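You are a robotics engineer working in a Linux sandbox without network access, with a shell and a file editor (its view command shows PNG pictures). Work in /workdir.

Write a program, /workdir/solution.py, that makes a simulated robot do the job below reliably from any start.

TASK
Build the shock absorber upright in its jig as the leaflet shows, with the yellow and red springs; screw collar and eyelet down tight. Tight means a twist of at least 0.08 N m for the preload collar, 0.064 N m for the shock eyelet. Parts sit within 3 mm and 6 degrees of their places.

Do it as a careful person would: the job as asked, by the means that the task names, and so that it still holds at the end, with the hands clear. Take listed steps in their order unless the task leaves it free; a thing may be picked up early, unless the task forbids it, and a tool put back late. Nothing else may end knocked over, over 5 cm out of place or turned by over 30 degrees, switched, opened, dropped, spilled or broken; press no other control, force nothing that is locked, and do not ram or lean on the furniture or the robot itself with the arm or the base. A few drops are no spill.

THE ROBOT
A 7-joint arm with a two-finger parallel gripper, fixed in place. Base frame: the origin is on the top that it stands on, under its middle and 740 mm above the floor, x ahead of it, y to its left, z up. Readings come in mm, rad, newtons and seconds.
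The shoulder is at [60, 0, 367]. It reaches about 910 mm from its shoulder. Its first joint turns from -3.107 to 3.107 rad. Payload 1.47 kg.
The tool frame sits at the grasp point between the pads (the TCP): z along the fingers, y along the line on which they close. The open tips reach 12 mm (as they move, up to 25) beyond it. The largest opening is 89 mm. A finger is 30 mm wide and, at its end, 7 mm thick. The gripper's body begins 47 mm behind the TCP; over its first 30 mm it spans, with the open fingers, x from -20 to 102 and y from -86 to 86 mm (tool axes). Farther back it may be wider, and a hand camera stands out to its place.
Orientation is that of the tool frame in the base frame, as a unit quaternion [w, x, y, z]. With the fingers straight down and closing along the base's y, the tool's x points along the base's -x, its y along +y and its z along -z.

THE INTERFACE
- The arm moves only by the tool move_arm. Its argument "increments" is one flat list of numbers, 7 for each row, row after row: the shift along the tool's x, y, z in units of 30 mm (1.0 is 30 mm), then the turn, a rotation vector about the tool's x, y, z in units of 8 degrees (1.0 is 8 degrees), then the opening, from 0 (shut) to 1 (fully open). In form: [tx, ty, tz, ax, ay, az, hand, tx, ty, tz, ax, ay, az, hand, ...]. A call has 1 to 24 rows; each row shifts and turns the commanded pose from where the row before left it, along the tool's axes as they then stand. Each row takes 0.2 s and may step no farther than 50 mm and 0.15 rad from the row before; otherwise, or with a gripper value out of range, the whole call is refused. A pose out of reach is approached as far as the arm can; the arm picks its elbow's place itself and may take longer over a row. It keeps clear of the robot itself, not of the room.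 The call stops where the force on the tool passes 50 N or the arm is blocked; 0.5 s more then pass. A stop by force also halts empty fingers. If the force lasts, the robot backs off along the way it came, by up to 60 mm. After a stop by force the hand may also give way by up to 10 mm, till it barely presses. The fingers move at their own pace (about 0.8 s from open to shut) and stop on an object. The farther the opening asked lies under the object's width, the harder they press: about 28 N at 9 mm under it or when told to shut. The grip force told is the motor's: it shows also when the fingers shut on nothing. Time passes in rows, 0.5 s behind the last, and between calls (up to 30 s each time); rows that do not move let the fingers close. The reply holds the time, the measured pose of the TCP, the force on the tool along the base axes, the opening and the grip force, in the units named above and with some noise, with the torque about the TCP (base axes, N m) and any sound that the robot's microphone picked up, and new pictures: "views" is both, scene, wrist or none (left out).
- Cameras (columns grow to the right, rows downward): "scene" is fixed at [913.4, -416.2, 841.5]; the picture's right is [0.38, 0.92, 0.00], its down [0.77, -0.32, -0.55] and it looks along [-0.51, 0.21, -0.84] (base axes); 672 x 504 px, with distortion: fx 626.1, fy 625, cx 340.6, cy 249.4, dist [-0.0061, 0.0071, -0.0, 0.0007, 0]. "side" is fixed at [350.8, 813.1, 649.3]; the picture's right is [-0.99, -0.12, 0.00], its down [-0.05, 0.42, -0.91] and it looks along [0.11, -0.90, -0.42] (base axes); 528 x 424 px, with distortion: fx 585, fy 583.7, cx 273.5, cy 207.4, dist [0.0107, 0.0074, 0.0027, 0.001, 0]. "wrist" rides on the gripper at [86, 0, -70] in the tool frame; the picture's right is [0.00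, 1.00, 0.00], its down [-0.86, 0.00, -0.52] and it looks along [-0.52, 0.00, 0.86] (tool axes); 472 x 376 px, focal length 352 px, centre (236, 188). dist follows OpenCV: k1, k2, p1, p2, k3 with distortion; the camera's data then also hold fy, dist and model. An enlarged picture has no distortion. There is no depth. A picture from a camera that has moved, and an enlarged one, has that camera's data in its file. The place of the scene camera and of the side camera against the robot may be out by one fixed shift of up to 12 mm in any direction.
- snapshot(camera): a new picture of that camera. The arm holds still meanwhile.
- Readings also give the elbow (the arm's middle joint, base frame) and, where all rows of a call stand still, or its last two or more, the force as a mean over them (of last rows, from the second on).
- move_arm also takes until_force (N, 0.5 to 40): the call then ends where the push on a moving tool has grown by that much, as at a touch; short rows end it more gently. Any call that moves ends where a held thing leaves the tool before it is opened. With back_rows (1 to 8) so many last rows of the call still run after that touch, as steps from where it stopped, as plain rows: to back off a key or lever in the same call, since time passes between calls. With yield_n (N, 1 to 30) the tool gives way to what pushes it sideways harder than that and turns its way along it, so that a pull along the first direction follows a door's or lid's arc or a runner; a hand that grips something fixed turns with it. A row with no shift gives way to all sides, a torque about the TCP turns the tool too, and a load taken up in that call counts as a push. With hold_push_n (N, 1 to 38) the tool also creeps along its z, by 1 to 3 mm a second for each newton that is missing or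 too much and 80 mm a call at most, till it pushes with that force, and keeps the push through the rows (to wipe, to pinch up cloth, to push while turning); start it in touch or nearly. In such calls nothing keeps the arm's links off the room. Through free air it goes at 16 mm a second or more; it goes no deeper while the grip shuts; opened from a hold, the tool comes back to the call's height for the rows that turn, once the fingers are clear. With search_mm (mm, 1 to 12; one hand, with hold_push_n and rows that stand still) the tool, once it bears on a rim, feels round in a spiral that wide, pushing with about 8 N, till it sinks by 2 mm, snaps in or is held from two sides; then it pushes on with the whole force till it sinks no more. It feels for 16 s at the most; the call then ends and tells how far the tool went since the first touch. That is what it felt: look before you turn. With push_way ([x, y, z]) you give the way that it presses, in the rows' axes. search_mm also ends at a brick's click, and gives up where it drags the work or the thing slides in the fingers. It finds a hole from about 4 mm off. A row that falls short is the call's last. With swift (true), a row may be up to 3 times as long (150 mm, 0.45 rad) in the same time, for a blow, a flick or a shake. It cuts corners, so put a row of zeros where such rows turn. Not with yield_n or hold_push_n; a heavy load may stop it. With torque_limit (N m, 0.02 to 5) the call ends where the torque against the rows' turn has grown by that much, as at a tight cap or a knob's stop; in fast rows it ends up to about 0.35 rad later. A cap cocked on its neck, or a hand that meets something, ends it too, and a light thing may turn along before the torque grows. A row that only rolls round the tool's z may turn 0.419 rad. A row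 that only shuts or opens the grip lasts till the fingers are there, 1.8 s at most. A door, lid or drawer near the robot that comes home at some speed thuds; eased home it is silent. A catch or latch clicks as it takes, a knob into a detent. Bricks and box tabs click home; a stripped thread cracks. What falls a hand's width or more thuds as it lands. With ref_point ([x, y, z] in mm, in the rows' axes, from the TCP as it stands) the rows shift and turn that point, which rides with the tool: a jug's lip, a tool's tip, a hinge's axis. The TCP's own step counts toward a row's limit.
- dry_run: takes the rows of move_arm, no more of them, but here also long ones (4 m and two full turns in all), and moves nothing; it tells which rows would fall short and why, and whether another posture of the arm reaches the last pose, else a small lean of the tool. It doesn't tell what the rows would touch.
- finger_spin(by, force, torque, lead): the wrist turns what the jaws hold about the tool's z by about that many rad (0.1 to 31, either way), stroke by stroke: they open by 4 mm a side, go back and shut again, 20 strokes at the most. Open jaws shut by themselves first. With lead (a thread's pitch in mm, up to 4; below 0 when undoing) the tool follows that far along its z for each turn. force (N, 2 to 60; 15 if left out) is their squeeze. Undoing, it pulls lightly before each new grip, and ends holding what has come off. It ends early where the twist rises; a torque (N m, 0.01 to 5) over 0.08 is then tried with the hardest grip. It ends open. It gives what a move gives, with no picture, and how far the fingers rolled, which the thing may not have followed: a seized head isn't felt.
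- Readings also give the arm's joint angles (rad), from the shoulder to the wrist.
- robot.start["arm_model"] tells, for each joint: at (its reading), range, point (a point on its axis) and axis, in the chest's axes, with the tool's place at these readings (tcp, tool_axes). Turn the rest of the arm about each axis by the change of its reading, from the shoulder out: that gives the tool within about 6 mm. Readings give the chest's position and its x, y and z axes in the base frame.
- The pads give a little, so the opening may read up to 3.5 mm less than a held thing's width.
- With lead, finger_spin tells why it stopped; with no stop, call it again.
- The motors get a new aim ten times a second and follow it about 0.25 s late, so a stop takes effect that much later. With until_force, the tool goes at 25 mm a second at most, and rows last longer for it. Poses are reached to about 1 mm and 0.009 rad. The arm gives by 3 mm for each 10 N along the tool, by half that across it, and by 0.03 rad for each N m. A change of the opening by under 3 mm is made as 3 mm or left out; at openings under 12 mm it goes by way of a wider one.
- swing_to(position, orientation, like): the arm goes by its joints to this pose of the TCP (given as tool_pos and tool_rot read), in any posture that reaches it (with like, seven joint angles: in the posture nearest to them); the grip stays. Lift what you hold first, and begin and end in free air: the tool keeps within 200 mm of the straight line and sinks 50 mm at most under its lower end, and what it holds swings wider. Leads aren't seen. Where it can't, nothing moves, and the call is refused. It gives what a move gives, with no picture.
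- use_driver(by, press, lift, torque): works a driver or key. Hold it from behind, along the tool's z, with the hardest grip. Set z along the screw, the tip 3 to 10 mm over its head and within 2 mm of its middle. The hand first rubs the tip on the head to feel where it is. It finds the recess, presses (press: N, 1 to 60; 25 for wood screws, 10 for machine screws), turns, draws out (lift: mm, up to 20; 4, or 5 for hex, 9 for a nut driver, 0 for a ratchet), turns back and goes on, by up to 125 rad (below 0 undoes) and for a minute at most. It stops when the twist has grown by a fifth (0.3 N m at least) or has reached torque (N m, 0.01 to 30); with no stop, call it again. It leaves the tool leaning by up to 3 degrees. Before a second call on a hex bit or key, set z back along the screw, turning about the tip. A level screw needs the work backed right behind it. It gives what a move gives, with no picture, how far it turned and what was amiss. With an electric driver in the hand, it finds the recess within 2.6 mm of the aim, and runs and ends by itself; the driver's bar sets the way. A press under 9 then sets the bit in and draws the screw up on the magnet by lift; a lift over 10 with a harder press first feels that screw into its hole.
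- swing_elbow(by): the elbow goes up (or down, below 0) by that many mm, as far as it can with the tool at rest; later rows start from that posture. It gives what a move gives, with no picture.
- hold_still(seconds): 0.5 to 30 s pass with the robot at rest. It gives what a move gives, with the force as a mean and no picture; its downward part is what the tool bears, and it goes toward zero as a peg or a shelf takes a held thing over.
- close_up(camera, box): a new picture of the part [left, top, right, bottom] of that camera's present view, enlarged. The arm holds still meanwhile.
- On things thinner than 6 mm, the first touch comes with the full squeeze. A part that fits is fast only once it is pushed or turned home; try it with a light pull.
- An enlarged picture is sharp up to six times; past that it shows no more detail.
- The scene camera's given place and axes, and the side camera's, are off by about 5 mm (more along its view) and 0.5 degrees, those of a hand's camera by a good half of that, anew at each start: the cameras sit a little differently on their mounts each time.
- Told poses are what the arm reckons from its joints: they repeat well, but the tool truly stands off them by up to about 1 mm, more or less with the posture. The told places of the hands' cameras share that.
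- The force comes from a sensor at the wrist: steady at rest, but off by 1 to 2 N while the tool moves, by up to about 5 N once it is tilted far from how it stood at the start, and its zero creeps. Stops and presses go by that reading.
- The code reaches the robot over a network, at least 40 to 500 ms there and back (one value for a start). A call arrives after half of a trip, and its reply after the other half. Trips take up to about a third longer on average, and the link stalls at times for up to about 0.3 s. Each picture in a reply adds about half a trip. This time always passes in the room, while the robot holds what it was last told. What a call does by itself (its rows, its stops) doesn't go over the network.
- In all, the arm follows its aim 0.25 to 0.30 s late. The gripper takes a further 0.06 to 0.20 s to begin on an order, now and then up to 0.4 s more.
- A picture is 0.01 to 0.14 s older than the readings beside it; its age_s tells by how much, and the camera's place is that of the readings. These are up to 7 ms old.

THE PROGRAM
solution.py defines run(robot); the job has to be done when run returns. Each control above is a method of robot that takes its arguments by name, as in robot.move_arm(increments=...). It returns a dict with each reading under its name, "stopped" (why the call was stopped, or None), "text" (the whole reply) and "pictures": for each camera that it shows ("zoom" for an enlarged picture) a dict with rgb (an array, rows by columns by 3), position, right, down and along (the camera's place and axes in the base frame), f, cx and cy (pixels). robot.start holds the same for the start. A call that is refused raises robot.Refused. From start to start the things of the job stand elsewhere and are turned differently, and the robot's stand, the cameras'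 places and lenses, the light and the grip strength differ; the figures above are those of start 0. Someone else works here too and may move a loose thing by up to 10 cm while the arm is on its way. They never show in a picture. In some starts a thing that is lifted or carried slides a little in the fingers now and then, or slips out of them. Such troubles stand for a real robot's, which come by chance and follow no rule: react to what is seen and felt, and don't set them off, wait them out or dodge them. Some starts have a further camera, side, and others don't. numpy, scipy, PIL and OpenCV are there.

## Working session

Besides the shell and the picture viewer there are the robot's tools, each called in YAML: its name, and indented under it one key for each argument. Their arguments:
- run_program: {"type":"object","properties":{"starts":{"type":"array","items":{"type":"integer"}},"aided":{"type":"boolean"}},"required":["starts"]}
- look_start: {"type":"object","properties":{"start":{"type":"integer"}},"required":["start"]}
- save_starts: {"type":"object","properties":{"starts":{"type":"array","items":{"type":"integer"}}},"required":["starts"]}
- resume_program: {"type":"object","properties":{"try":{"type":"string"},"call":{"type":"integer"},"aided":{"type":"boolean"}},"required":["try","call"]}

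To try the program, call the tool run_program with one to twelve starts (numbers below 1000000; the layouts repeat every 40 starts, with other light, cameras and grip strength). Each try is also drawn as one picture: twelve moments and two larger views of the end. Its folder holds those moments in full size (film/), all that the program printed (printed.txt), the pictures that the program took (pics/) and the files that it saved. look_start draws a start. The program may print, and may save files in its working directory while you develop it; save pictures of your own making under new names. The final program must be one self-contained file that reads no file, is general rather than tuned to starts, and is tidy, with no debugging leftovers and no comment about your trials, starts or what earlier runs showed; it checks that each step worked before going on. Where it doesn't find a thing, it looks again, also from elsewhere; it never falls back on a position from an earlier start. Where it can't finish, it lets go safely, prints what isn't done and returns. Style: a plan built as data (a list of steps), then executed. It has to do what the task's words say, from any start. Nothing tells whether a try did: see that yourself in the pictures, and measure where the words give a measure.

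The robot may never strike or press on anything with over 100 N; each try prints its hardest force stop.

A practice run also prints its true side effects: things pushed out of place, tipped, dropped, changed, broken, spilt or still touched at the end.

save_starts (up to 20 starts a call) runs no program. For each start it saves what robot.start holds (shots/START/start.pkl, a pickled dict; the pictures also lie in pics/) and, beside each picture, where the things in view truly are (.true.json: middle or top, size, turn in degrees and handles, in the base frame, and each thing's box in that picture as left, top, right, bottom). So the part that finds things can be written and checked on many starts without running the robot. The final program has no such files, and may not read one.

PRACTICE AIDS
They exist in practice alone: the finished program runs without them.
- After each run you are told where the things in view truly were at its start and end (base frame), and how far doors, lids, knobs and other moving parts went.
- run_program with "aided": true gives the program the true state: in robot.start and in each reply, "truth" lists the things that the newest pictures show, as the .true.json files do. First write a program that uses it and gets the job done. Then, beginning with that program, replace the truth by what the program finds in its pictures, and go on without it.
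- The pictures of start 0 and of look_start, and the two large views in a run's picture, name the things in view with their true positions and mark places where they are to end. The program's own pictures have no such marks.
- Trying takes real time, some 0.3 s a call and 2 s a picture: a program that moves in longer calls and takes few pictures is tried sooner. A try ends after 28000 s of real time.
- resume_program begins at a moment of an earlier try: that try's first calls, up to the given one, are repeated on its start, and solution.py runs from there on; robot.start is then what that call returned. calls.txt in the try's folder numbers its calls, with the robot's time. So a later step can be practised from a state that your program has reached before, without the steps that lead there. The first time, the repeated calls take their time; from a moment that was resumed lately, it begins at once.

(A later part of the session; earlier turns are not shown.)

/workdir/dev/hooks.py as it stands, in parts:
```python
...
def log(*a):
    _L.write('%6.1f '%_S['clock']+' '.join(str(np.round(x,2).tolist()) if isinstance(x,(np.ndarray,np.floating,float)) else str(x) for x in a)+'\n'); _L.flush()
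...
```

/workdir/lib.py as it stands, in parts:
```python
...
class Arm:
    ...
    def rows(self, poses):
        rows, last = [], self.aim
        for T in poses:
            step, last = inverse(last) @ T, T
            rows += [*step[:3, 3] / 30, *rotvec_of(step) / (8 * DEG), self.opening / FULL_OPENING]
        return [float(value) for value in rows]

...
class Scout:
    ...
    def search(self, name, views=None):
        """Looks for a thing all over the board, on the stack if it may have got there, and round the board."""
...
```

View /workdir/tmp/m.png

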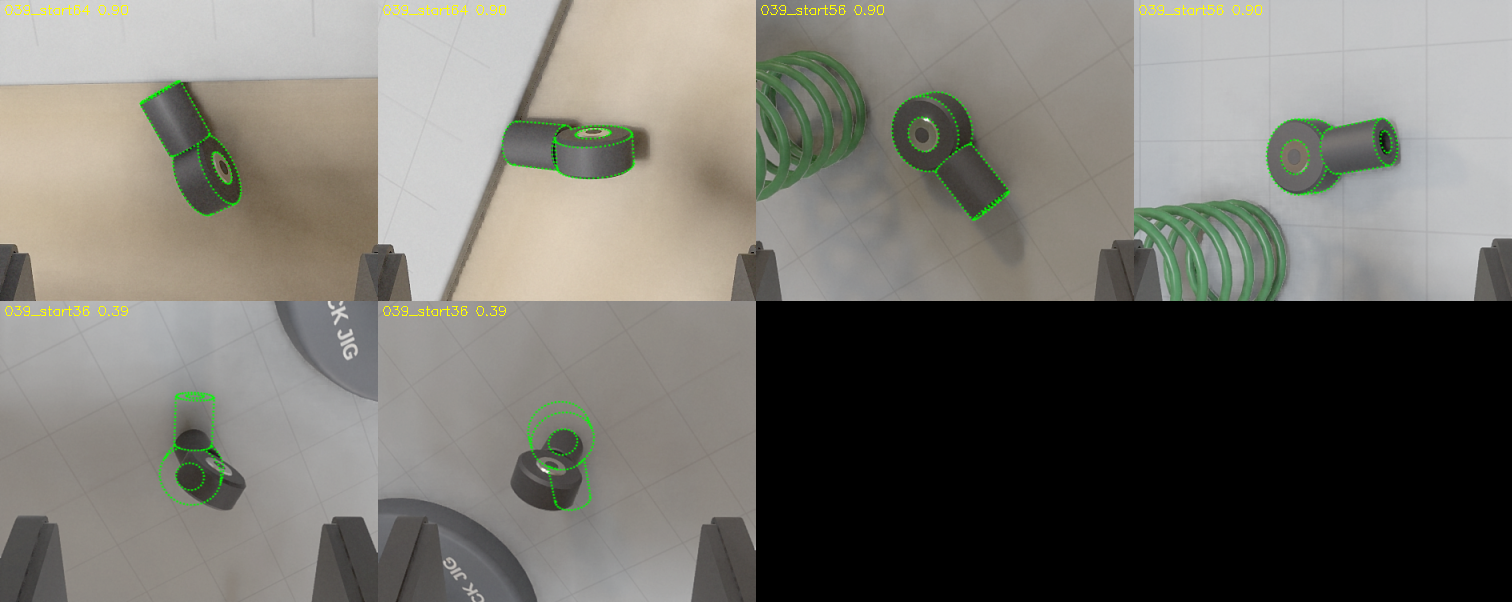

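```bash
cd /workdir; cat > tmp/ref.py <<'E'
import re,glob,numpy as np
n=0;rows=[]
for r in sorted(glob.glob('runs/03[345789]_*')):
    try: L=open(r+'/log.txt').read().split('\n')
    except: continue
    last=None;tag=''
    for i,l in enumerate(L):
        m=re.search(r' q (\[.*?\])',l)
        if m: last=np.array(eval(m.group(1))); n+=' swing ' in l
        if '>> ' in l and 'measure_in' not in l: tag=l.split('>> ')[1]
        if 'REFUSED swing_to' in l:
            like=np.array(eval(l[l.rindex('['):])); nxt=None
            for k in L[i+1:i+4]:
                m=re.search(r' q (\[.*?\])',k)
                if m: nxt=('swing' if ' swing ' in k else 'rows',np.array(eval(m.group(1)))); break
            rows.append((r[5:],tag,last,like,nxt,l.split('swing_to')[1][:40]))
print(n,'swings',len(rows),'refused')
for r,tag,last,like,nxt,why in rows:
    print(r,tag[:16],'from',last.round(1).tolist(),'d',(like-last).round(1).tolist(),nxt and (nxt[0],round(float(np.abs(nxt[1]-like).max()),1),'q3 %.1f'%nxt[1][2]),why[:12] if 'no way' not in why else '')
E
python3 tmp/ref.py | sed 's/, /,/g' | cut -c1-170 | head -70
```

```text
11522 swings 48 refused
033_start12 put_on:eyelet from [1.4,0.5,-0.9,2.4,-2.3,-0.6,1.8] d [0.6,-0.4,-0.1,0.4,0.5,1.3,-0.7] ('rows',0.2,'q3 -0.7') 
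033_start14 put_on:eyelet from [0.2,0.5,0.7,1.8,0.1,1.6,-2.5] d [0.6,0.0,-0.7,-0.2,-0.7,0.1,1.8] ('rows',0.1,'q3 0.1') 
033_start15 put_on:eyelet from [0.5,-0.1,0.9,2.8,2.0,-0.8,-0.5] d [-0.3,-0.5,-0.8,0.1,-1.9,1.6,1.8] ('rows',0.6,'q3 0.7') 
033_start17 put_on:eyelet from [-0.7,0.2,-0.2,2.5,-2.1,-1.0,0.6] d [0.1,-0.7,0.4,0.4,2.2,1.5,-2.0] ('rows',0.8,'q3 -0.5') 
033_start18 put_on:eyelet from [0.6,0.2,0.2,2.5,2.2,-1.1,-0.5] d [-0.5,-0.8,-0.3,0.4,-2.3,1.6,2.0] ('rows',0.7,'q3 0.6') 
033_start2 put_on:eyelet from [-1.0,-0.3,0.6,2.5,2.8,-0.9,-2.7] d [0.2,-0.2,-0.7,0.3,-2.0,1.8,1.1] ('rows',2.0,'q3 -1.2') 
033_start2 put_on:eyelet from [1.2,-1.4,-0.9,2.3,2.3,-1.3,-2.9] d [-0.8,-0.2,0.0,0.8,-1.1,0.8,0.3] ('rows',0.3,'q3 -0.9') 
033_start2 put_on:eyelet from [0.6,-1.8,-0.9,3.0,1.3,-0.8,-2.8] d [-0.3,1.1,0.1,-0.6,-1.7,1.7,1.4] ('rows',0.6,'q3 -0.4') 
033_start5 put_on:red sprin from [0.2,0.3,-0.2,2.5,-2.5,-1.0,0.2] d [0.2,-0.3,0.1,0.0,1.0,1.3,0.9] ('rows',0.0,'q3 -0.1') 
034_start21 put_on:red sprin from [0.1,-0.6,0.1,2.6,2.9,-0.7,-2.1] d [-0.2,-0.2,-0.2,0.3,-2.1,1.6,0.9] ('rows',1.7,'q3 -1.0') 
034_start21 put_on:eyelet from [0.8,-0.1,-0.6,2.6,-3.0,-0.6,2.6] d [-0.2,0.3,0.3,-0.2,1.0,1.0,-1.6] ('rows',0.8,'q3 -1.2') 
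034_start24 put_on:red sprin from [0.4,0.2,-0.1,2.6,-2.6,-0.9,0.4] d [0.1,-0.1,0.1,-0.1,1.0,1.2,0.9] ('rows',0.1,'q3 0.0') 
034_start28 put_on:eyelet from [1.1,0.2,-0.5,2.6,-2.7,-0.3,2.4] d [-0.2,0.2,0.2,-0.4,0.6,0.8,-1.0] ('rows',0.7,'q3 -1.0') 
034_start29 put_on:cup from [0.5,0.5,-0.2,2.3,-2.7,-0.9,0.2] d [-0.2,-0.1,0.1,-0.1,1.2,1.2,1.1] ('rows',0.1,'q3 0.0') 
035_start0 put_on:eyelet from [-0.3,-0.1,-0.2,2.6,-0.3,-0.3,0.2] d [-0.0,0.0,-0.1,-0.4,0.4,1.1,0.7] ('rows',0.1,'q3 -0.1') 
035_start10 confirm:coupler from [0.1,1.1,-0.0,0.9,0.0,1.2,-2.5] d [-0.2,0.1,0.0,-0.0,0.4,-0.1,1.8] ('rows',0.1,'q3 -0.1') 
035_start34 put_on:collar from [-0.1,-0.4,-0.3,2.6,-2.5,-0.8,1.4] d [0.8,-0.4,0.0,0.1,2.1,1.9,-2.1] ('rows',2.1,'q3 1.0') 
035_start34 put_on:collar from [-1.0,-0.7,1.0,2.4,-2.5,-1.0,1.4] d [0.4,0.2,-0.3,-0.0,1.0,0.7,-1.3] ('rows',0.6,'q3 0.5') 
035_start34 put_on:collar from [-0.4,-0.4,0.5,2.2,-2.1,-0.2,0.7] d [0.1,0.1,-0.2,0.1,1.6,0.7,-1.8] ('rows',2.0,'q3 1.4') 
035_start34 put_on:collar from [-2.0,-0.8,1.4,1.7,-2.2,-1.0,0.9] d [0.7,0.3,-0.5,0.2,0.9,0.7,-1.1] ('rows',0.7,'q3 0.9') 
035_start34 put_on:collar from [-1.2,-0.4,0.9,1.8,-2.0,-0.2,0.4] d [0.6,0.2,-0.5,0.3,1.6,0.7,-1.7] ('rows',2.2,'q3 1.2') 
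035_start34 put_on:collar from [-1.6,-0.6,0.9,1.6,-1.5,-0.4,0.0] d [0.5,0.2,-0.3,0.2,0.7,0.8,-0.8] ('rows',0.2,'q3 0.5') 
035_start35 set_down: from [-0.1,0.3,0.8,2.4,2.5,-1.0,0.1] d [-0.2,-0.3,-0.3,0.2,-1.2,1.3,-0.7] ('rows',0.2,'q3 0.6') 
037_start1 put_on:red sprin from [0.2,-0.2,-0.1,2.5,-3.0,-0.7,1.9] d [0.1,-0.1,0.3,0.2,2.2,1.6,-2.7] ('rows',2.0,'q3 1.5') 
037_start51 put_on:red sprin from [-0.1,-0.5,-0.0,2.9,-2.0,-0.3,1.3] d [0.3,0.5,0.0,-0.8,1.4,1.5,0.7] ('rows',0.3,'q3 0.3') 
037_start56 set_down: from [0.1,1.1,-0.4,1.2,1.3,1.6,-2.3] d [-0.0,0.5,0.4,-1.2,-1.0,0.4,0.9] ('rows',0.7,'q3 -0.7') 
037_start56 set_down: from [0.3,1.2,-0.7,0.7,0.8,1.9,-1.7] d [-0.0,0.1,0.4,-0.4,-0.7,0.1,0.4] ('rows',0.5,'q3 -0.8') 
038_start37 confirm:coupler from [-1.6,-0.3,-0.2,2.6,0.2,1.4,-0.8] d [0.5,-0.4,0.1,0.3,0.0,0.1,-0.2] ('rows',0.3,'q3 0.3') 
038_start37 confirm:coupler from [-1.6,-0.3,-0.2,2.6,0.2,1.4,-0.8] d [0.5,-0.4,0.1,0.3,0.0,0.1,-0.2] ('rows',0.3,'q3 0.3') 
038_start37 confirm:coupler from [-1.4,-0.8,0.3,2.9,0.4,1.6,-1.2] d [1.1,0.1,-0.1,-0.0,0.1,-0.2,0.1] ('rows',0.5,'q3 0.7') 
038_start37 confirm:coupler from [-1.6,-0.3,-0.2,2.6,0.2,1.4,-0.8] d [0.5,-0.4,0.1,0.3,-0.0,0.1,-0.2] ('rows',0.3,'q3 0.3') 
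038_start37 confirm:coupler from [-0.4,-0.0,0.3,2.5,2.7,-1.0,-1.6] d [0.3,-0.5,-0.0,0.4,-1.8,1.4,0.8] ('rows',1.5,'q3 -1.1') 
038_start37 confirm:coupler from [-1.6,-0.3,-0.2,2.6,0.2,1.4,-0.8] d [0.5,-0.4,0.1,0.3,-0.0,0.1,-0.2] ('rows',0.3,'q3 0.3') 
038_start37 confirm:coupler from [-1.4,-0.8,0.3,2.9,0.4,1.6,-1.2] d [1.1,0.1,-0.1,-0.0,0.1,-0.2,0.1] ('rows',0.5,'q3 0.7') 
038_start37 confirm:coupler from [-1.6,-0.3,-0.2,2.6,0.2,1.4,-0.8] d [0.5,-0.3,0.1,0.2,-0.0,0.1,-0.3] ('rows',0.2,'q3 0.2') 
038_start37 confirm:coupler from [-0.3,-0.0,0.2,2.5,2.7,-1.0,-1.6] d [0.6,-0.2,-0.1,0.1,-2.7,1.4,1.6] ('rows',0.9,'q3 1.0') 
039_start51 put_on:eyelet from [0.5,0.0,0.0,2.3,1.7,-0.4,-1.4] d [-0.2,-0.1,-0.3,-0.1,-1.6,1.2,2.2] ('rows',0.3,'q3 0.0') 
039_start55 put_on:eyelet from [0.6,-0.1,0.9,2.8,2.0,-0.8,-0.5] d [-0.0,-0.6,-1.2,0.2,-2.1,1.4,0.5] ('rows',0.6,'q3 0.2') 
039_start56 pick:collar from [0.2,1.0,0.1,1.2,0.6,1.1,-1.9] d [0.3,0.5,-0.2,-1.1,-0.9,0.9,0.4] ('rows',0.6,'q3 -0.3') 
039_start56 put_on:eyelet from [-0.5,-0.3,0.8,2.3,3.0,-1.0,-2.9] d [0.5,-0.2,-0.8,0.4,-2.2,2.0,1.3] ('rows',2.2,'q3 -1.1') 
039_start56 put_on:eyelet from [2.0,-1.5,-1.0,2.3,2.1,-1.2,-3.0] d [-0.3,0.8,0.2,-0.3,-0.9,0.9,0.6] ('rows',0.5,'q3 -0.9') 
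039_start56 put_on:eyelet from [2.1,-1.0,-0.9,2.0,1.3,-0.7,-2.8] d [-0.7,1.1,0.2,-0.2,-1.0,1.5,1.1] ('rows',0.2,'q3 -0.5') 
039_start58 put_on:eyelet from [0.6,0.0,0.2,2.4,2.3,-1.2,-0.7] d [-0.6,-0.7,-0.4,0.3,-2.0,2.0,1.9] ('rows',0.3,'q3 0.1') 
039_start61 put_on:red sprin from [-1.4,-0.0,1.0,2.0,3.0,-1.4,0.2] d [0.6,-0.5,-0.7,0.6,-2.1,2.2,1.8] ('rows',2.0,'q3 -1.2') 
039_start61 put_on:red sprin from [0.7,-0.5,-0.8,2.2,2.2,-0.3,0.2] d [-0.6,0.1,0.5,0.2,-0.6,0.8,0.5] ('rows',1.2,'q3 -1.0') 
039_start61 put_on:red sprin from [1.3,-1.1,-1.0,2.2,1.8,-0.5,-0.1] d [-0.3,0.1,-0.3,0.3,-1.0,0.9,-0.8] ('rows',1.0,'q3 -1.0') 
039_start61 put_on:eyelet from [1.7,-0.7,-1.0,2.6,2.4,-1.0,0.8] d [0.1,0.6,-0.2,-0.2,-1.3,1.3,0.9] ('rows',1.2,'q3 -1.5') 
039_start61 put_on:eyelet from [2.4,-1.0,-1.4,2.0,2.0,-0.7,0.4] d [-0.4,0.6,0.2,-0.1,-0.9,1.0,0.7] ('rows',0.0,'q3 -1.2') 
```

```bash
cd /workdir && wc -l src/*.py && cat build.py && ls tmp | head -80
```

```text
  108 src/10_geometry.py
  173 src/20_shapes.py
   69 src/25_models.py
  232 src/30_vision.py
  195 src/35_search.py
   55 src/40_kinematics.py
  113 src/45_world.py
  257 src/50_arm.py
  198 src/60_scout.py
  105 src/70_grips.py
  392 src/80_worker.py
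   51 src/90_plan.py
 1948 total
import sys,glob
parts=sorted(glob.glob('src/*.py'))
txt=''.join(open(f).read() for f in parts)
open('lib.py','w').write(txt)
for extra in sys.argv[1:]: txt+='\n\n'+open(extra).read()
open('solution.py','w').write(txt.rstrip('\n')+'\n')
F.pkl
a.py
a.txt
an.py
an2.py
an3.py
b.py
b.txt
c.py
c0.txt
c1.txt
cs.py
d.py
d1.txt
d2.txt
dims.py
e.py
f.py
fliptest.py
g.py
gt.pkl
h.py
hit.py
i.py
jigyaw.py
log.txt
m.png
m0.png
m1.png
m2.png
m3.png
mover.py
noway.py
palm.py
ref.py
src_033
src_036
swing.pkl
t2.py
t3.py
t4.py
t4.txt
t5.py
wall.py
```

```bash
cd /workdir && cat src/50_arm.py
```

```text
# ---------------------------------------------------------------- moving

class NoWay(Trouble):
    """The arm cannot get there."""


@dataclass
class Option:
    """One way to do a piece of work: the tool poses that it passes, the first in free air."""
    cost: float
    path: list
    detail: object = None
    posture: np.ndarray = None


def folding(q):
    """By how much postures draw the wrist in too close to the shoulder."""
    return np.maximum(np.maximum(q[:, 3] - 2.85, -0.7 - q[:, 1]), 0)


def awkwardness(q):
    """The cost of postures with the wrist straight or bent far, or the elbow stretched, folded or out to the side."""
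    wrist = np.interp(q[:, 5], [-1.7, -1.2, -0.8, -0.35, 0, 0.35, 0.9, 1.7, 2.1, 3.1], [2, 0.7, 0.7, 1.3, 3.5, 0.7, 0, 0, 0.5, 4])
    return wrist + 4 * np.maximum(0.9 - q[:, 3], 0) + 4 * folding(q) + 0.5 * np.abs(q[:, 2])


class Arm:
    """Moves the hand clear of everything in the world, and takes the wrist camera's pictures."""

    def __init__(self, robot, world):
        self.robot, self.world, self.lens = robot, world, Lens()
        self.kinematics = Kinematics(robot.start)
        self.note(robot.start)
        self.aim, self.opening = self.tool, min(self.width, FULL_OPENING)
        self.load = self.load_points = None
        self.blank = View(robot.start["pictures"]["wrist"], self.lens)
        self.mount = inverse(self.tool) @ self.blank.told

    def note(self, reply):
        w, x, y, z = reply["tool_rot"]
        self.tool = pose(reply["tool_pos"], Rotation.from_quat([x, y, z, w]).as_matrix())
        self.joints, self.width = np.array(reply["joint angles"]), reply["grip_width"]
        self.force = np.array(reply.get("mean force") or reply["contact_force"])
        self.torque = np.array(reply["wrist_torque"])
        self.stopped = reply["stopped"]
        if self.stopped:
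            self.aim = self.tool

    def rows(self, poses):
        rows, last = [], self.aim
        for T in poses:
            step, last = inverse(last) @ T, T
            rows += [*step[:3, 3] / 30, *rotvec_of(step) / (8 * DEG), self.opening / FULL_OPENING]
        return [float(value) for value in rows]

    def go(self, *goals, step=35, **options):
        """Goes straight from goal to goal, a row at least for each. Gives why it stopped early, if it did."""
        poses = [T for A, B in zip((self.aim, *goals), goals) for T in between(A, B, step, 0.14)]
        for first in range(0, len(poses), 24):
            batch = poses[first:first + 24]
            reply = self.robot.move_arm(increments=self.rows(batch), **options)
            self.aim = batch[-1]
            self.note(reply)
            self.check_load()
            if self.stopped:
                return self.stopped
        return None

    def go_freely(self, *goals, **options):
        """Goes through free air. Half of what it misses the goal by is made up for in the next move."""
        if self.go(*goals, **options):
            raise Trouble(f"the arm was stopped: {self.stopped}")
        self.aim = halfway(self.aim, self.tool)

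    def rise_to(self, height):
        self.go_freely(shift(max(height - self.aim[2, 3], 0) * Z) @ self.aim)

    def set_opening(self, opening):
        self.opening = float(np.clip(opening, 0, FULL_OPENING))
        self.go(self.aim, self.aim)

    def carry(self, name, in_hand=None):
        """Notes which part the fingers hold, if any, and its pose in the tool frame."""
        self.load = name and (name, in_hand)
        self.load_points = name and moved(in_hand, SHAPES[name].surface(6))

    def check_load(self):
        if self.load and (self.width < 5 or "left the tool" in (self.stopped or "")):
            name = self.load[0]
            self.carry(None)
            raise Trouble(f"the {name} slipped out of the fingers")

    def room_at(self, tools):
        """The room round the hand as it is now, were it at these poses."""
        return self.world.hand_clearance(tools, self.width, load=self.load_points)

    def reaches(self, goals):
        """Whether the robot itself finds the straight ways through these goals within reach."""
        poses = [T for A, B in zip((self.aim, *goals), goals) for T in between(A, B, 150, 0.5)]
        return not self.robot.dry_run(increments=self.rows(poses[:24])).get("would fall short")

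    def rank(self, options):
        """The options that the arm can carry out, each with its first posture, cheapest first."""
        if not options:
            return []
        kinematics = self.kinematics
        paths = np.array([option.path for option in options])
        bearing = np.arctan2(paths[:, 0, 1, 3], paths[:, 0, 0, 3] - kinematics.points[0, 0])
        seeds = [np.tile(self.joints, (len(options), 1))]
        for forearm, wrist, roll in ((0, 1.1, 0), (0, 1.1, 3), (1.5, 0.9, 0), (-1.5, 0.9, 0), (0, -0.7, 0), (3, -0.7, 0)):
            seeds.append(np.column_stack([bearing, np.tile([0.2, 0, 2, forearm, wrist, roll], (len(options), 1))]))
        swivels = (0, 0.6, -0.6) if len(options) <= 50 else (0,)
        owner = np.tile(np.arange(len(options)), len(seeds) * len(swivels))
        first, good = kinematics.solve(paths[owner, 0], np.vstack(seeds * len(swivels)), 24,
                                       np.repeat(swivels, len(seeds) * len(options)))
        good &= kinematics.room(first) > 0.08
        owner, first = owner[good], first[good]
        q, strain = first, np.zeros(len(first))
        for k in range(paths.shape[1]):
            if not len(q):
                return []
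            q, good = kinematics.solve(paths[owner, k], q, 5)
            room = kinematics.room(q)
            strain = np.maximum(strain, awkwardness(q) + 8 * np.maximum(0.3 - room, 0))
            good &= (room > 0.08) & (q[:, 3] > 0.6) & (self.world.arm_clearance(kinematics, q) > 5)
            owner, first, q, strain = owner[good], first[good], q[good], strain[good]
        costs = np.array([options[k].cost for k in owner]) + strain + 0.12 * norm(first - self.joints)
        ranked = {}
        for k in np.argsort(costs):
            option = options[owner[k]]
            ranked.setdefault(owner[k], Option(costs[k], option.path, option.detail, first[k]))
        return list(ranked.values())

    def enter(self, options, make_room=True):
        """Goes to the first pose of the best option that proves workable, and gives that option."""
        for option in self.rank(options)[:8]:
            if self.travel(option.posture):
                self.go_freely(option.path[0])
                if len(option.path) == 1 or self.reaches(option.path[1:]):
                    return option
        if options and make_room and self.make_room():
            return self.enter(options, make_room=False)
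        raise NoWay("the arm finds no way to get there")

    def make_room(self):
        """Draws the hand away from what is close by. Tells whether there was need and a way."""
        ways = [unit(np.array(way, float)) for way in itertools.product((-1, 0, 1), (-1, 0, 1), (0, 1)) if any(way)]
        paths = np.array([[shift(distance * way) @ self.aim for distance in (0, 8, 16, 28, 40, 55)] for way in ways])
        room = self.room_at(paths).reshape(paths.shape[:2])
        for k in np.argsort(-room.sum(1))[:4]:
            if room[k, 0] < min(18, room[k, -1], room[k].min() + 0.3) and self.reaches(paths[k, -1:]):
                self.go_freely(paths[k, -1], step=12)
                return True
        return False

    def route(self, posture, height, straight):
        """Postures on the way to another: up to a height, across (if asked, in a straight line), and down."""
        kinematics = self.kinematics
        pieces = np.ceil(np.max(np.abs(posture - self.joints) / [0.7, 0.9, 0.9, 0.9, 1.3, 1.1, 2.0]))
        shares = np.linspace(0, 1, int(pieces) + 1)[:, None]
        postures = self.joints + shares * (posture - self.joints)
        goals = kinematics.forward(postures)[0]
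        if straight:
            goals[:, :3, 3] = goals[0, :3, 3] + shares * (goals[-1] - goals[0])[:3, 3]
        goals[:, 2, 3] = np.maximum(goals[:, 2, 3], height)
        postures = np.clip(kinematics.solve(goals, postures, 10)[0], kinematics.low + 0.05, kinematics.high - 0.05)
        postures[:, 5] = np.copysign(np.maximum(np.abs(postures[:, 5]), 0.3), postures[:, 5])
        route = [self.joints]
        for q in (*postures, posture):
            if q is posture or min(norm(q - route[-1]), norm(q - posture)) > 0.06:
                route.append(q)
        return route

    def route_is_clear(self, route):
        postures = np.vstack([np.linspace(a, b, int(np.abs(b - a).max() / 0.04) + 2) for a, b in zip(route, route[1:])])
        tools = self.kinematics.forward(postures)[0]
        room, arm_room = self.room_at(tools), self.world.arm_clearance(self.kinematics, postures)
        from_ends = np.minimum(norm(tools[:, :3, 3] - tools[0, :3, 3]), norm(tools[:, :3, 3] - tools[-1, :3, 3]))
        ends = min(room[0], room[-1], 15)
        return (room[-1] > 0 and np.all(room >= np.minimum(15, ends - 1 + 0.2 * from_ends))
                and folding(postures).max() < folding(postures[[0, -1]]).max() + 0.1
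                and tools[:, 2, 3].min() > min(tools[0, 2, 3], tools[-1, 2, 3], 150) - 10
                and arm_room.min() > min(arm_room[0] - 2, 0))

    def travel(self, posture):
        """Swings to a posture, no higher than needed to stay clear. Tells whether it got there."""
        for straight, height in itertools.product((True, False), (0, 140, 190, 250, 310, 380, 460)):
            route = self.route(posture, height, straight)
            if self.route_is_clear(route) and all(self.swing(q) for q in route[1:]):
                return True
        return False

    def swing(self, posture):
        """Goes to a posture by the joints, or failing that by rows along the same way. Tells whether it got there."""
        way = self.kinematics.forward(np.linspace(self.joints, posture, 7)[1:])[0]
        x, y, z, w = Rotation.from_matrix(way[-1, :3, :3]).as_quat().tolist()
        try:
            reply = self.robot.swing_to(position=way[-1, :3, 3].tolist(), orientation=[w, x, y, z], like=posture.tolist())
        except self.robot.Refused:
            if not self.reaches(way):
                return False
            self.go_freely(*way)
        else:
            self.aim = way[-1]
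            self.note(reply)
            self.check_load()
            if self.stopped:
                raise Trouble(f"the arm was stopped: {self.stopped}")
        return np.abs(self.joints - posture).max() < 0.7

    def view_from(self, tool):
        """The wrist camera as it would stand at a pose of the tool, to foresee what it would show."""
        view = copy.copy(self.blank)
        view.told, view.tool = tool @ self.mount, tool
        view.hand = [(fingers(round(self.width)), np.eye(4))] + ([(SHAPES[self.load[0]], self.load[1])] if self.load else [])
        return view

    def picture(self, points=None, radius=0):
        """A wrist picture: the whole view, or enlarged on what lies within a radius of the points."""
        view = self.view_from(self.tool)
        if points is None:
            picture = self.robot.snapshot(camera="wrist")["pictures"]["wrist"]
        else:
            points = np.atleast_2d(points)
            uv, margin, size = view.project(points), radius / view.pixel(points)[:, None], view.size
            low, high = (uv - margin).min(0), (uv + margin).max(0)
            half = np.clip(np.max((high - low) / size) / 2, 1 / 12, 1 / 2) * size
            middle = np.clip((low + high) / 2, half, size - half)
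            box = [float(value) for value in (*(middle - half), *(middle + half))]
            picture = self.robot.close_up(camera="wrist", box=box)["pictures"]["zoom"]
        tool = self.tool.copy()
        tool[:3, 3] = picture["position"] - tool[:3, :3] @ self.mount[:3, 3]
        return View(picture, self.lens, tool, view.hand)

    def look_from(self, point, distance, slant, shun=(), without=(), rolls=None):
        """Aims the wrist camera at a point, slanted about this much and well apart from the shunned eyes."""
        options = []
        for lean in (slant, abs(slant - 17 * DEG), slant + 15 * DEG, slant + 28 * DEG):
            for bearing in np.arange(0, 360, 30) * DEG:
                way = np.sin(lean) * heading(bearing) + np.cos(lean) * Z
                eye = point + distance * way
                sides = unit(np.cross(way, heading(np.arange(4) * np.pi / 2 + 0.1)))
                if (all(angle_between(way, other - point) > 33 * DEG for other in shun)
                        and all(self.world.in_sight(point + 20 * way + 22 * side, eye, (*GROUND, *without)) for side in sides)):
                    for roll in np.arange(0, 360, 60) * DEG if rolls is None else rolls:
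                        tool = frame(eye, -way, heading(roll)) @ inverse(self.mount)
                        options.append(Option(2.5 * abs(lean - slant) + 0.6 * angle_between(tool[:3, 2], -Z), [tool]))
        options.sort(key=lambda option: option.cost + 0.3 * gap(option.path[0], self.tool)[1])
        for first in range(0, len(options), 100):
            batch = options[first:first + 100]
            room = self.room_at([option.path[0] for option in batch])
            batch = [option for option, spare in zip(batch, room) if spare >= 18]
            if self.rank(batch):
                return self.enter(batch)
        raise NoWay("the arm finds no place to look from")
```

```bash
cd /workdir && cat src/70_grips.py src/35_search.py
```

```text
# ---------------------------------------------------------------- grips and seats

@dataclass(frozen=True, eq=False)
class Grip:
    """A pose of the tool in a part's frame, and the width that the fingers close on.

    For a level grip the frame is first turned about the part's axis till its x axis points up."""
    tool: np.ndarray
    width: float
    cost: float
    level: bool = True


def grip_pose(lean, height, x, z):
    """The tool leaning against the part's axis, whose point at this height lies at (x, 0, z) in the tool.

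    With a lean above nought the camera is on the low side."""
    return frame(height * Z, -Z, -X) @ turn(-lean * DEG * Y) @ shift([-x, 0, -z])


def corner_pose(lean, height, width):
    """A grip on a flat round thing: the fingers' lowest corner is at this height, close by the axis."""
    inset = np.interp(abs(lean), [0, 30], [15.3, 2.0])
    x = np.copysign(15.3 - inset * np.cos(lean * DEG), lean)
    return grip_pose(lean, height, x, tip_reach(width) + inset * np.sin(abs(lean) * DEG))


def body_grips():
    deep = [(lean, height, 0, (lean - 42) ** 2 / 700) for lean in (42, 50, 60, 75) for height in (-27, -25, -23, -21, -10)]
    shallow = [(lean, height, -7, 1 + (lean - 42) ** 2 / 700) for lean in (42, 55) for height in (-31, -25, -19, -10)]
    square = [(lean, height, 0, 2.5) for lean in (90, -90) for height in range(-39, 10, 3)]
    return [Grip(grip_pose(lean, height, x, 19.5), 23.8, cost + abs(height + 25) / 30)
            for lean, height, x, cost in deep + shallow + square]


def ring_grips(width, lowest, usual):
    flat = [Grip(corner_pose(lean, lowest + rise, width), width, abs(lean - usual) / 40 + 0.4 * rise)
            for lean in (usual, usual - 7, -22, 0, 22) for rise in (0, 1.5, 3)]
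    on_edge = [Grip(corner_pose(lean, lowest, width), width, 2 + abs(lean) / 100) for lean in (45, 55, -58, 70, -70, 90)]
    upside_down = [Grip(turn(np.pi * X) @ corner_pose(lean, -4.5, width), width, 3) for lean in (-65, -58, -50, -36)]
    return flat + on_edge + upside_down


def spring_grips(length):
    upright = [Grip(grip_pose(lean, length / 2 - 10, 0, 15), 36, abs(lean + 33) / 40) for lean in (-33, -42, -20, 0)]
    sideways = [Grip(grip_pose(lean, height, 0, 15), 36, 0.6 + abs(lean - 45) / 150 + abs(height - length / 6) / 60)
                for lean in (45, 60, 75, 90, -90, -75, -62) for height in {0, length / 2 - 17.5}]
    return upright + sideways


def eyelet_grips():
    across_the_head = [Grip(frame(8 * Z, Y, side * Z) @ turn(skew * DEG * Z) @ corner_pose(lean, rise - 3.2, 21), 21,
                            abs(lean + 40) / 60 + 0.5 * (side < 0) + abs(skew) / 20 + 0.4 * rise, level=False)
                       for side in (1, -1) for lean in (-40, -25, 0, 20) for skew in (0, -25, 25) for rise in (0, 1.5)]
    end_to_end = [Grip(frame([0, 0, 0], X, side * Y) @ corner_pose(lean, rise - 5, 37) @ shift(-x * X), 37,
                       1 + abs(x) / 20 + 0.3 * rise)
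                  for side in (1, -1) for lean, x in ((0, 0), (0, 9), (0, -9), (20, 0), (-20, 0), (-35, 0), (-50, 0))
                  for rise in (0, 2)]
    return across_the_head + end_to_end


GRIPS = {
    "body": body_grips(),
    "collar": ring_grips(41, -4.5, -37),
    "yellow spring": spring_grips(35),
    "coupler": ring_grips(37.8, -4.0, -39),
    "red spring": spring_grips(70),
    "cup": ring_grips(37.8, -3.5, -33),
    "eyelet": eyelet_grips(),
}


def symmetries(name):
    """The turns after which a part serves as it did before."""
    spins = [turn(angle * DEG * Z) for angle in range(0, 360, 180 if name in ("body", "eyelet") else 15)]
    return spins + ([turn(np.pi * X) @ spin for spin in spins] if name in REVERSIBLE else [])


# How a part is lowered on to its seat, if not as the rings and springs: millimetres a row, force that ends it, size of a nudge.
TOUCH = {"body": (2.0, 5, 2.0), "eyelet": (0.8, 3.5, 1.2)}


@dataclass(frozen=True)
class Thread:
    """How a threaded part is screwed down. Angles are in degrees; the first lean and stroke are the best."""
    pitch: float
    width: float
    opening: float
    grip_height: float
    leans: tuple
    strokes: tuple
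    piece: float
    near: float
    readings: int


# A stroke is made in pieces, and in small steps once the twist or the count of turns says that the end is near.
# A part is tight after so many firm readings in a row. The eyelet's strokes end in line with the jig's block,
# as the leaflet shows it from above.
THREADS = {"collar": Thread(1.5, 41, 57, -45, (42, 38, 50, 60), (120, 80, 60, 40), 20, 0.1, 4),
           "eyelet": Thread(1.0, 10, 30, 104, (0, 15, -15), (180,), 30, 0.11, 1)}
HARD_STOP = 0.27
PAD_GIVE = 2.5 * DEG


# ---------------------------------------------------------------- searching

COLOURS = {"jig": "dark", "body": "blue", "green spring": "green", "red spring": "red", "yellow spring": "yellow",
           "collar": "blue", "cup": "dark", "eyelet": "dark", "coupler": None}
BLOBS = {"jig": (22, 30), "body": (24, 7), "green spring": (36, 24), "red spring": (36, 24), "yellow spring": (24, 16),
         "collar": (13, 16), "eyelet": (12, 8)}
RINGS = ("collar", "coupler", "cup")
SPRINGS = ("green spring", "red spring", "yellow spring")
SURE = 0.55
BOARD_CORNERS = rectangle(280, 150, BOARD_TOP)
JIG_HOME = shift([0, 35, BOARD_TOP + 20])
BODY_HOME = frame([-178, -76, 25.6], X, Z) @ turn(-7 * DEG * Z)


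def flat_poses(xs, ys, yaws):
    x, y, yaw = (values.ravel() for values in np.meshgrid(xs, ys, yaws))
    poses = np.tile(np.eye(4), (len(x), 1, 1))
    poses[:, :3, 0], poses[:, :3, 1] = heading(yaw), heading(yaw + np.pi / 2)
    poses[:, 0, 3], poses[:, 1, 3] = x, y
    return poses


def find_pale_sheet(corners, guesses, views, step):
    """The pose, near one of the guesses that lie `step` apart, where a pale rectangle stands out best."""
    border, along, _ = loop_edges(corners, 28)
    inward = unit(np.cross(np.cross(along, corners.mean(0) - border), along))

    def best(poses, band, count):
        score = np.zeros(len(poses))
        for view in views:
            for first in range(0, len(poses), 8000):
                T = poses[first:first + 8000]
                inner, outer = (view.project((border + side * band * inward) @ T[:, :3, :3].transpose(0, 2, 1)
                                             + T[:, None, :3, 3]) for side in (1, -1))
                shown = np.all((np.minimum(inner, outer) > 1) & (np.maximum(inner, outer) < view.size - 2), 2)
                contrast = sample(view.paleness, inner) - sample(view.paleness, outer)
                score[first:first + 8000] += np.sum(shown * np.tanh(contrast / 0.08), 1)
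        order = np.argsort(-score)[:count]
        return poses[order], score[order[0]] / len(border)

    while True:
        guesses, score = best(guesses, max(0.9 * step, 3), 12 if step > 5 else 2)
        if step < 1:
            return score, guesses[0]
        step /= 2
        steps = step * np.arange(-2, 3)
        guesses = (guesses[:, None] @ flat_poses(steps, steps, steps / 280)).reshape(-1, 4, 4)


def find_board(views):
    """The board's pose, or None. The dark jig tells which way round it lies."""
    guesses = flat_poses(np.arange(-700, 800, 26), np.arange(-750, 751, 26), np.arange(0, 180, 6) * DEG)
    shown = np.any([view.sees(guesses[:, :3, 3]) for view in views], 0)
    score, T = find_pale_sheet(BOARD_CORNERS, guesses[shown & (np.abs(norm(guesses[:, :2, 3]) - 520) < 260)], views, 26)
    patch = flat_poses(np.arange(-20, 21, 5), np.arange(50, 71, 5), [0.0])[:, :3, 3] + 22 * Z
    ways = (T, T @ turn(np.pi * Z))
    near, far = (np.median(colours_at(moved(way, patch), views)) for way in ways)
    if score > 0.4 and min(near, far) < 0.78 * max(near, far):
        return ways[0] if near < far else ways[1]
    return None


def refine_board(board, views):
    steps = np.arange(-32, 33, 8)
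    return find_pale_sheet(BOARD_CORNERS, board @ flat_poses(steps, steps, steps / 560), views, 8)[1]


def colours_at(points, views):
    """The colours in which the views show these points; black if they show none."""
    found = [sample(view.rgb.astype(np.float32), view.project(points[seen]))
             for view in views for seen in [view.sees(points)] if seen.any()]
    return np.concatenate(found or [np.zeros((1, 3))])


def find_leaflet(board, views):
    sheet = SHAPES["leaflet"].solids[0]
    corners = moved(sheet.place @ frame([0, -sheet.half[1], 0], Y), rectangle(*sheet.half[[0, 2]], 0))
    guesses = board @ flat_poses(np.arange(-180, 181, 15), np.arange(165, 270, 15), np.arange(-21, 22, 3.5) * DEG)
    return find_pale_sheet(corners, guesses, views, 15)[1]


def ring_response(view, uv):
    """How much the picture, laid flat on a grid of 2 mm cells, looks like a ring of the coupler's size."""
    grey = np.log(sample(view.image, uv).mean(2) + 25)
    gradient = cv2.Sobel(grey, cv2.CV_32F, 1, 0) + 1j * cv2.Sobel(grey, cv2.CV_32F, 0, 1)
    field = gradient ** 2 / (np.abs(gradient) ** 2 + 0.25 ** 2)
    place = np.add.outer(1j * np.arange(-24, 25, 2), np.arange(-24, 25, 2)) + 1e-6
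    ring = sum(np.exp(-0.5 * ((np.abs(place) - radius) / 1.8) ** 2) for radius in (12.5, 18.5))
    kernel = ring / ring.sum() * (place / np.abs(place)) ** 2
    return cv2.filter2D(field.real, -1, kernel.real) + cv2.filter2D(field.imag, -1, kernel.imag)


def candidates(name, views, board, screens):
    """Places on and round the board where the views suggest that a part lies, the likeliest first."""
    colour, (height, size) = COLOURS[name], BLOBS.get(name, (13, 11))
    x, y = np.meshgrid(np.arange(-480, 481, 2.0), np.arange(-260, 331, 2.0))
    points = moved(board, np.dstack([x, y, np.full_like(x, height)]))
    coarse = points[::3, ::3]
    total, count = np.zeros(x.shape), np.zeros(x.shape)
    for view in views:
        seen = view.sees(coarse.reshape(-1, 3), screens).reshape(coarse.shape[:2]).astype(np.float32)
        seen = cv2.resize(cv2.erode(seen, None) if colour in ("dark", None) else seen, x.shape[::-1])
        uv = view.project(points)
        total += seen * (sample(view.mask(colour), uv) if colour else ring_response(view, uv))
        count += seen
    evidence = total / (count + 0.5)
    if colour:
        evidence = smooth(evidence, size / 2) - (smooth(evidence, size) if colour == "dark" else 0)
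    peaks = (evidence == ndimage.maximum_filter(evidence, 21)) & (evidence > max(0.04, 0.3 * evidence.max()))
    places = points[peaks][np.argsort(-evidence[peaks])]
    return [point for point in places if all(shape.distance(moved(inverse(T), point)) > 5 for shape, T in screens)][:4]


def middle_of_colour(colour, point, radius, views):
    """The middle of the pixels of a colour round a point, as the views place it."""
    for _ in range(4):
        H, g = 0.02 * np.eye(3), 0.02 * point
        for view in views:
            pixels = np.argwhere(view.mask(colour) > 0.5)[:, ::-1]
            pixels = pixels[norm(pixels - view.project(point)) < radius / view.pixel(point)]
            if len(pixels) > 20:
                ray = view.camera[:3, :3] @ unit([*(np.percentile(pixels, [2, 98], 0).mean(0) - view.centre) / view.focal, 1])
                across = np.eye(3) - np.outer(ray, ray)
                H, g = H + across, g + across @ view.eye
        point = np.linalg.solve(H, g)
    return point


def leaning(lean, count, span=2 * np.pi):
    """Directions all round that lean by so many degrees from the upright."""
    return [np.sin(lean * DEG) * heading(a) + np.cos(lean * DEG) * Z for a in np.arange(count) * span / count]


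def guesses_at(name, point):
    """The usual ways in which a part rests with its middle (the body: its cap) at about this point."""
    if name == "jig":
        return list(shift([*point[:2], BOARD_TOP + 20]) @ flat_poses(np.arange(-20, 21, 5), np.arange(-20, 21, 5), [0.0]))
    if name == "body":
        return [frame(point, way, Z) @ shift(back * Z) for way in leaning(92, 60) for back in (62, 70)]
    if name == "eyelet":
        return [frame(point, way, np.cross(Z, way)) @ shift(-2 * Z) for way in leaning(92, 14)]
    if name in SPRINGS:
        axes = [Z, *leaning(20, 6), *leaning(50, 10), *leaning(72, 12), *leaning(90, 8, np.pi)]
        return [frame(point, axis, [0.3, 0.5, 0.8]) @ turn(phase * Z) for axis in axes for phase in (0, 2.1, 4.2)]
    return [frame(point, axis) for axis in (Z, *leaning(25, 6))]


def lowest_point(name, T):
    return moved(T, SHAPES[name].surface(4))[:, 2].min()


def oddness(name, T):
    """A little against a ring's pose that is upside down, or rests neither on the board nor on the table."""
    if name not in RINGS:
        return 0.0
    lowest = lowest_point(name, T)
    return 0.04 * (T[2, 2] < -0.5) + 0.02 * min(abs(lowest), abs(lowest - BOARD_TOP), 5)


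def has_its_colour(name, T, views, screens):
    if name in ("jig", "body") or name in SPRINGS:
        return True
    points = moved(T, 0.85 * SHAPES[name].surface(4))

    def share(colour):
        values = [sample(view.mask(colour), view.project(points[seen])) for view in views
                  for seen in [view.sees(points, screens)] if seen.any()]
        return np.concatenate(values).mean() if values else 0.0

    if COLOURS[name]:
        return share(COLOURS[name]) > (0.7 if name == "cup" else 0.45)
    return share("dark") < 0.7 and all(share(colour) < 0.3 for colour in ("blue", "yellow", "red", "green"))


def recognise(name, point, views, screens=(), expected=None, may_have_fallen=False):
    """The best (agreement, pose) for a part near a point; the agreement is nought for the wrong colour."""
    shape = SHAPES[name]
    views = sorted((view for view in views if view.sees(point + [30 * unit(view.eye - point)], screens)[0]),
                   key=lambda view: norm(view.project(point) - view.centre))[:3]
    if not views:
        return 0.0, pose(point)
    options = dict(screens=screens, freedom=ON_BOARD if name == "jig" else FREE if len(views) > 1 else (30, 30, 1.5, 1, 1, 1))
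    if name == "collar" or name in SPRINGS:
        point = middle_of_colour(COLOURS[name], point, norm(shape.high) + 5, views)
    fits = [] if expected is None else [fit(shape, expected, views, **options)]
    if not fits or name not in ("jig", "body") or fits[0][0] < SURE:
        fits.append(best_fit(shape, guesses_at(name, point), views, **options))
    if name in RINGS and may_have_fallen and point[2] < 60:
        for axes in ([-Z, *leaning(155, 6)], leaning(90, 12) + leaning(55, 8)):
            fits.append(best_fit(shape, [frame(point, axis) for axis in axes], views, **options))
    score, T = max(fits, key=lambda found: found[0] - oddness(name, found[1]))
    if name in ("jig", "eyelet") or name in SPRINGS or (name == "body" and T[2, 2] < 0.7):
        phases = [T @ turn(phase * Z) for phase in np.arange(6) * np.pi / (3 if name in SPRINGS else 6)]
        score, T = max((score, T), best_fit(shape, phases, views, **options), key=lambda found: found[0])
    return score * (has_its_colour(name, T, views, screens) and lowest_point(name, T) > -8), T
```

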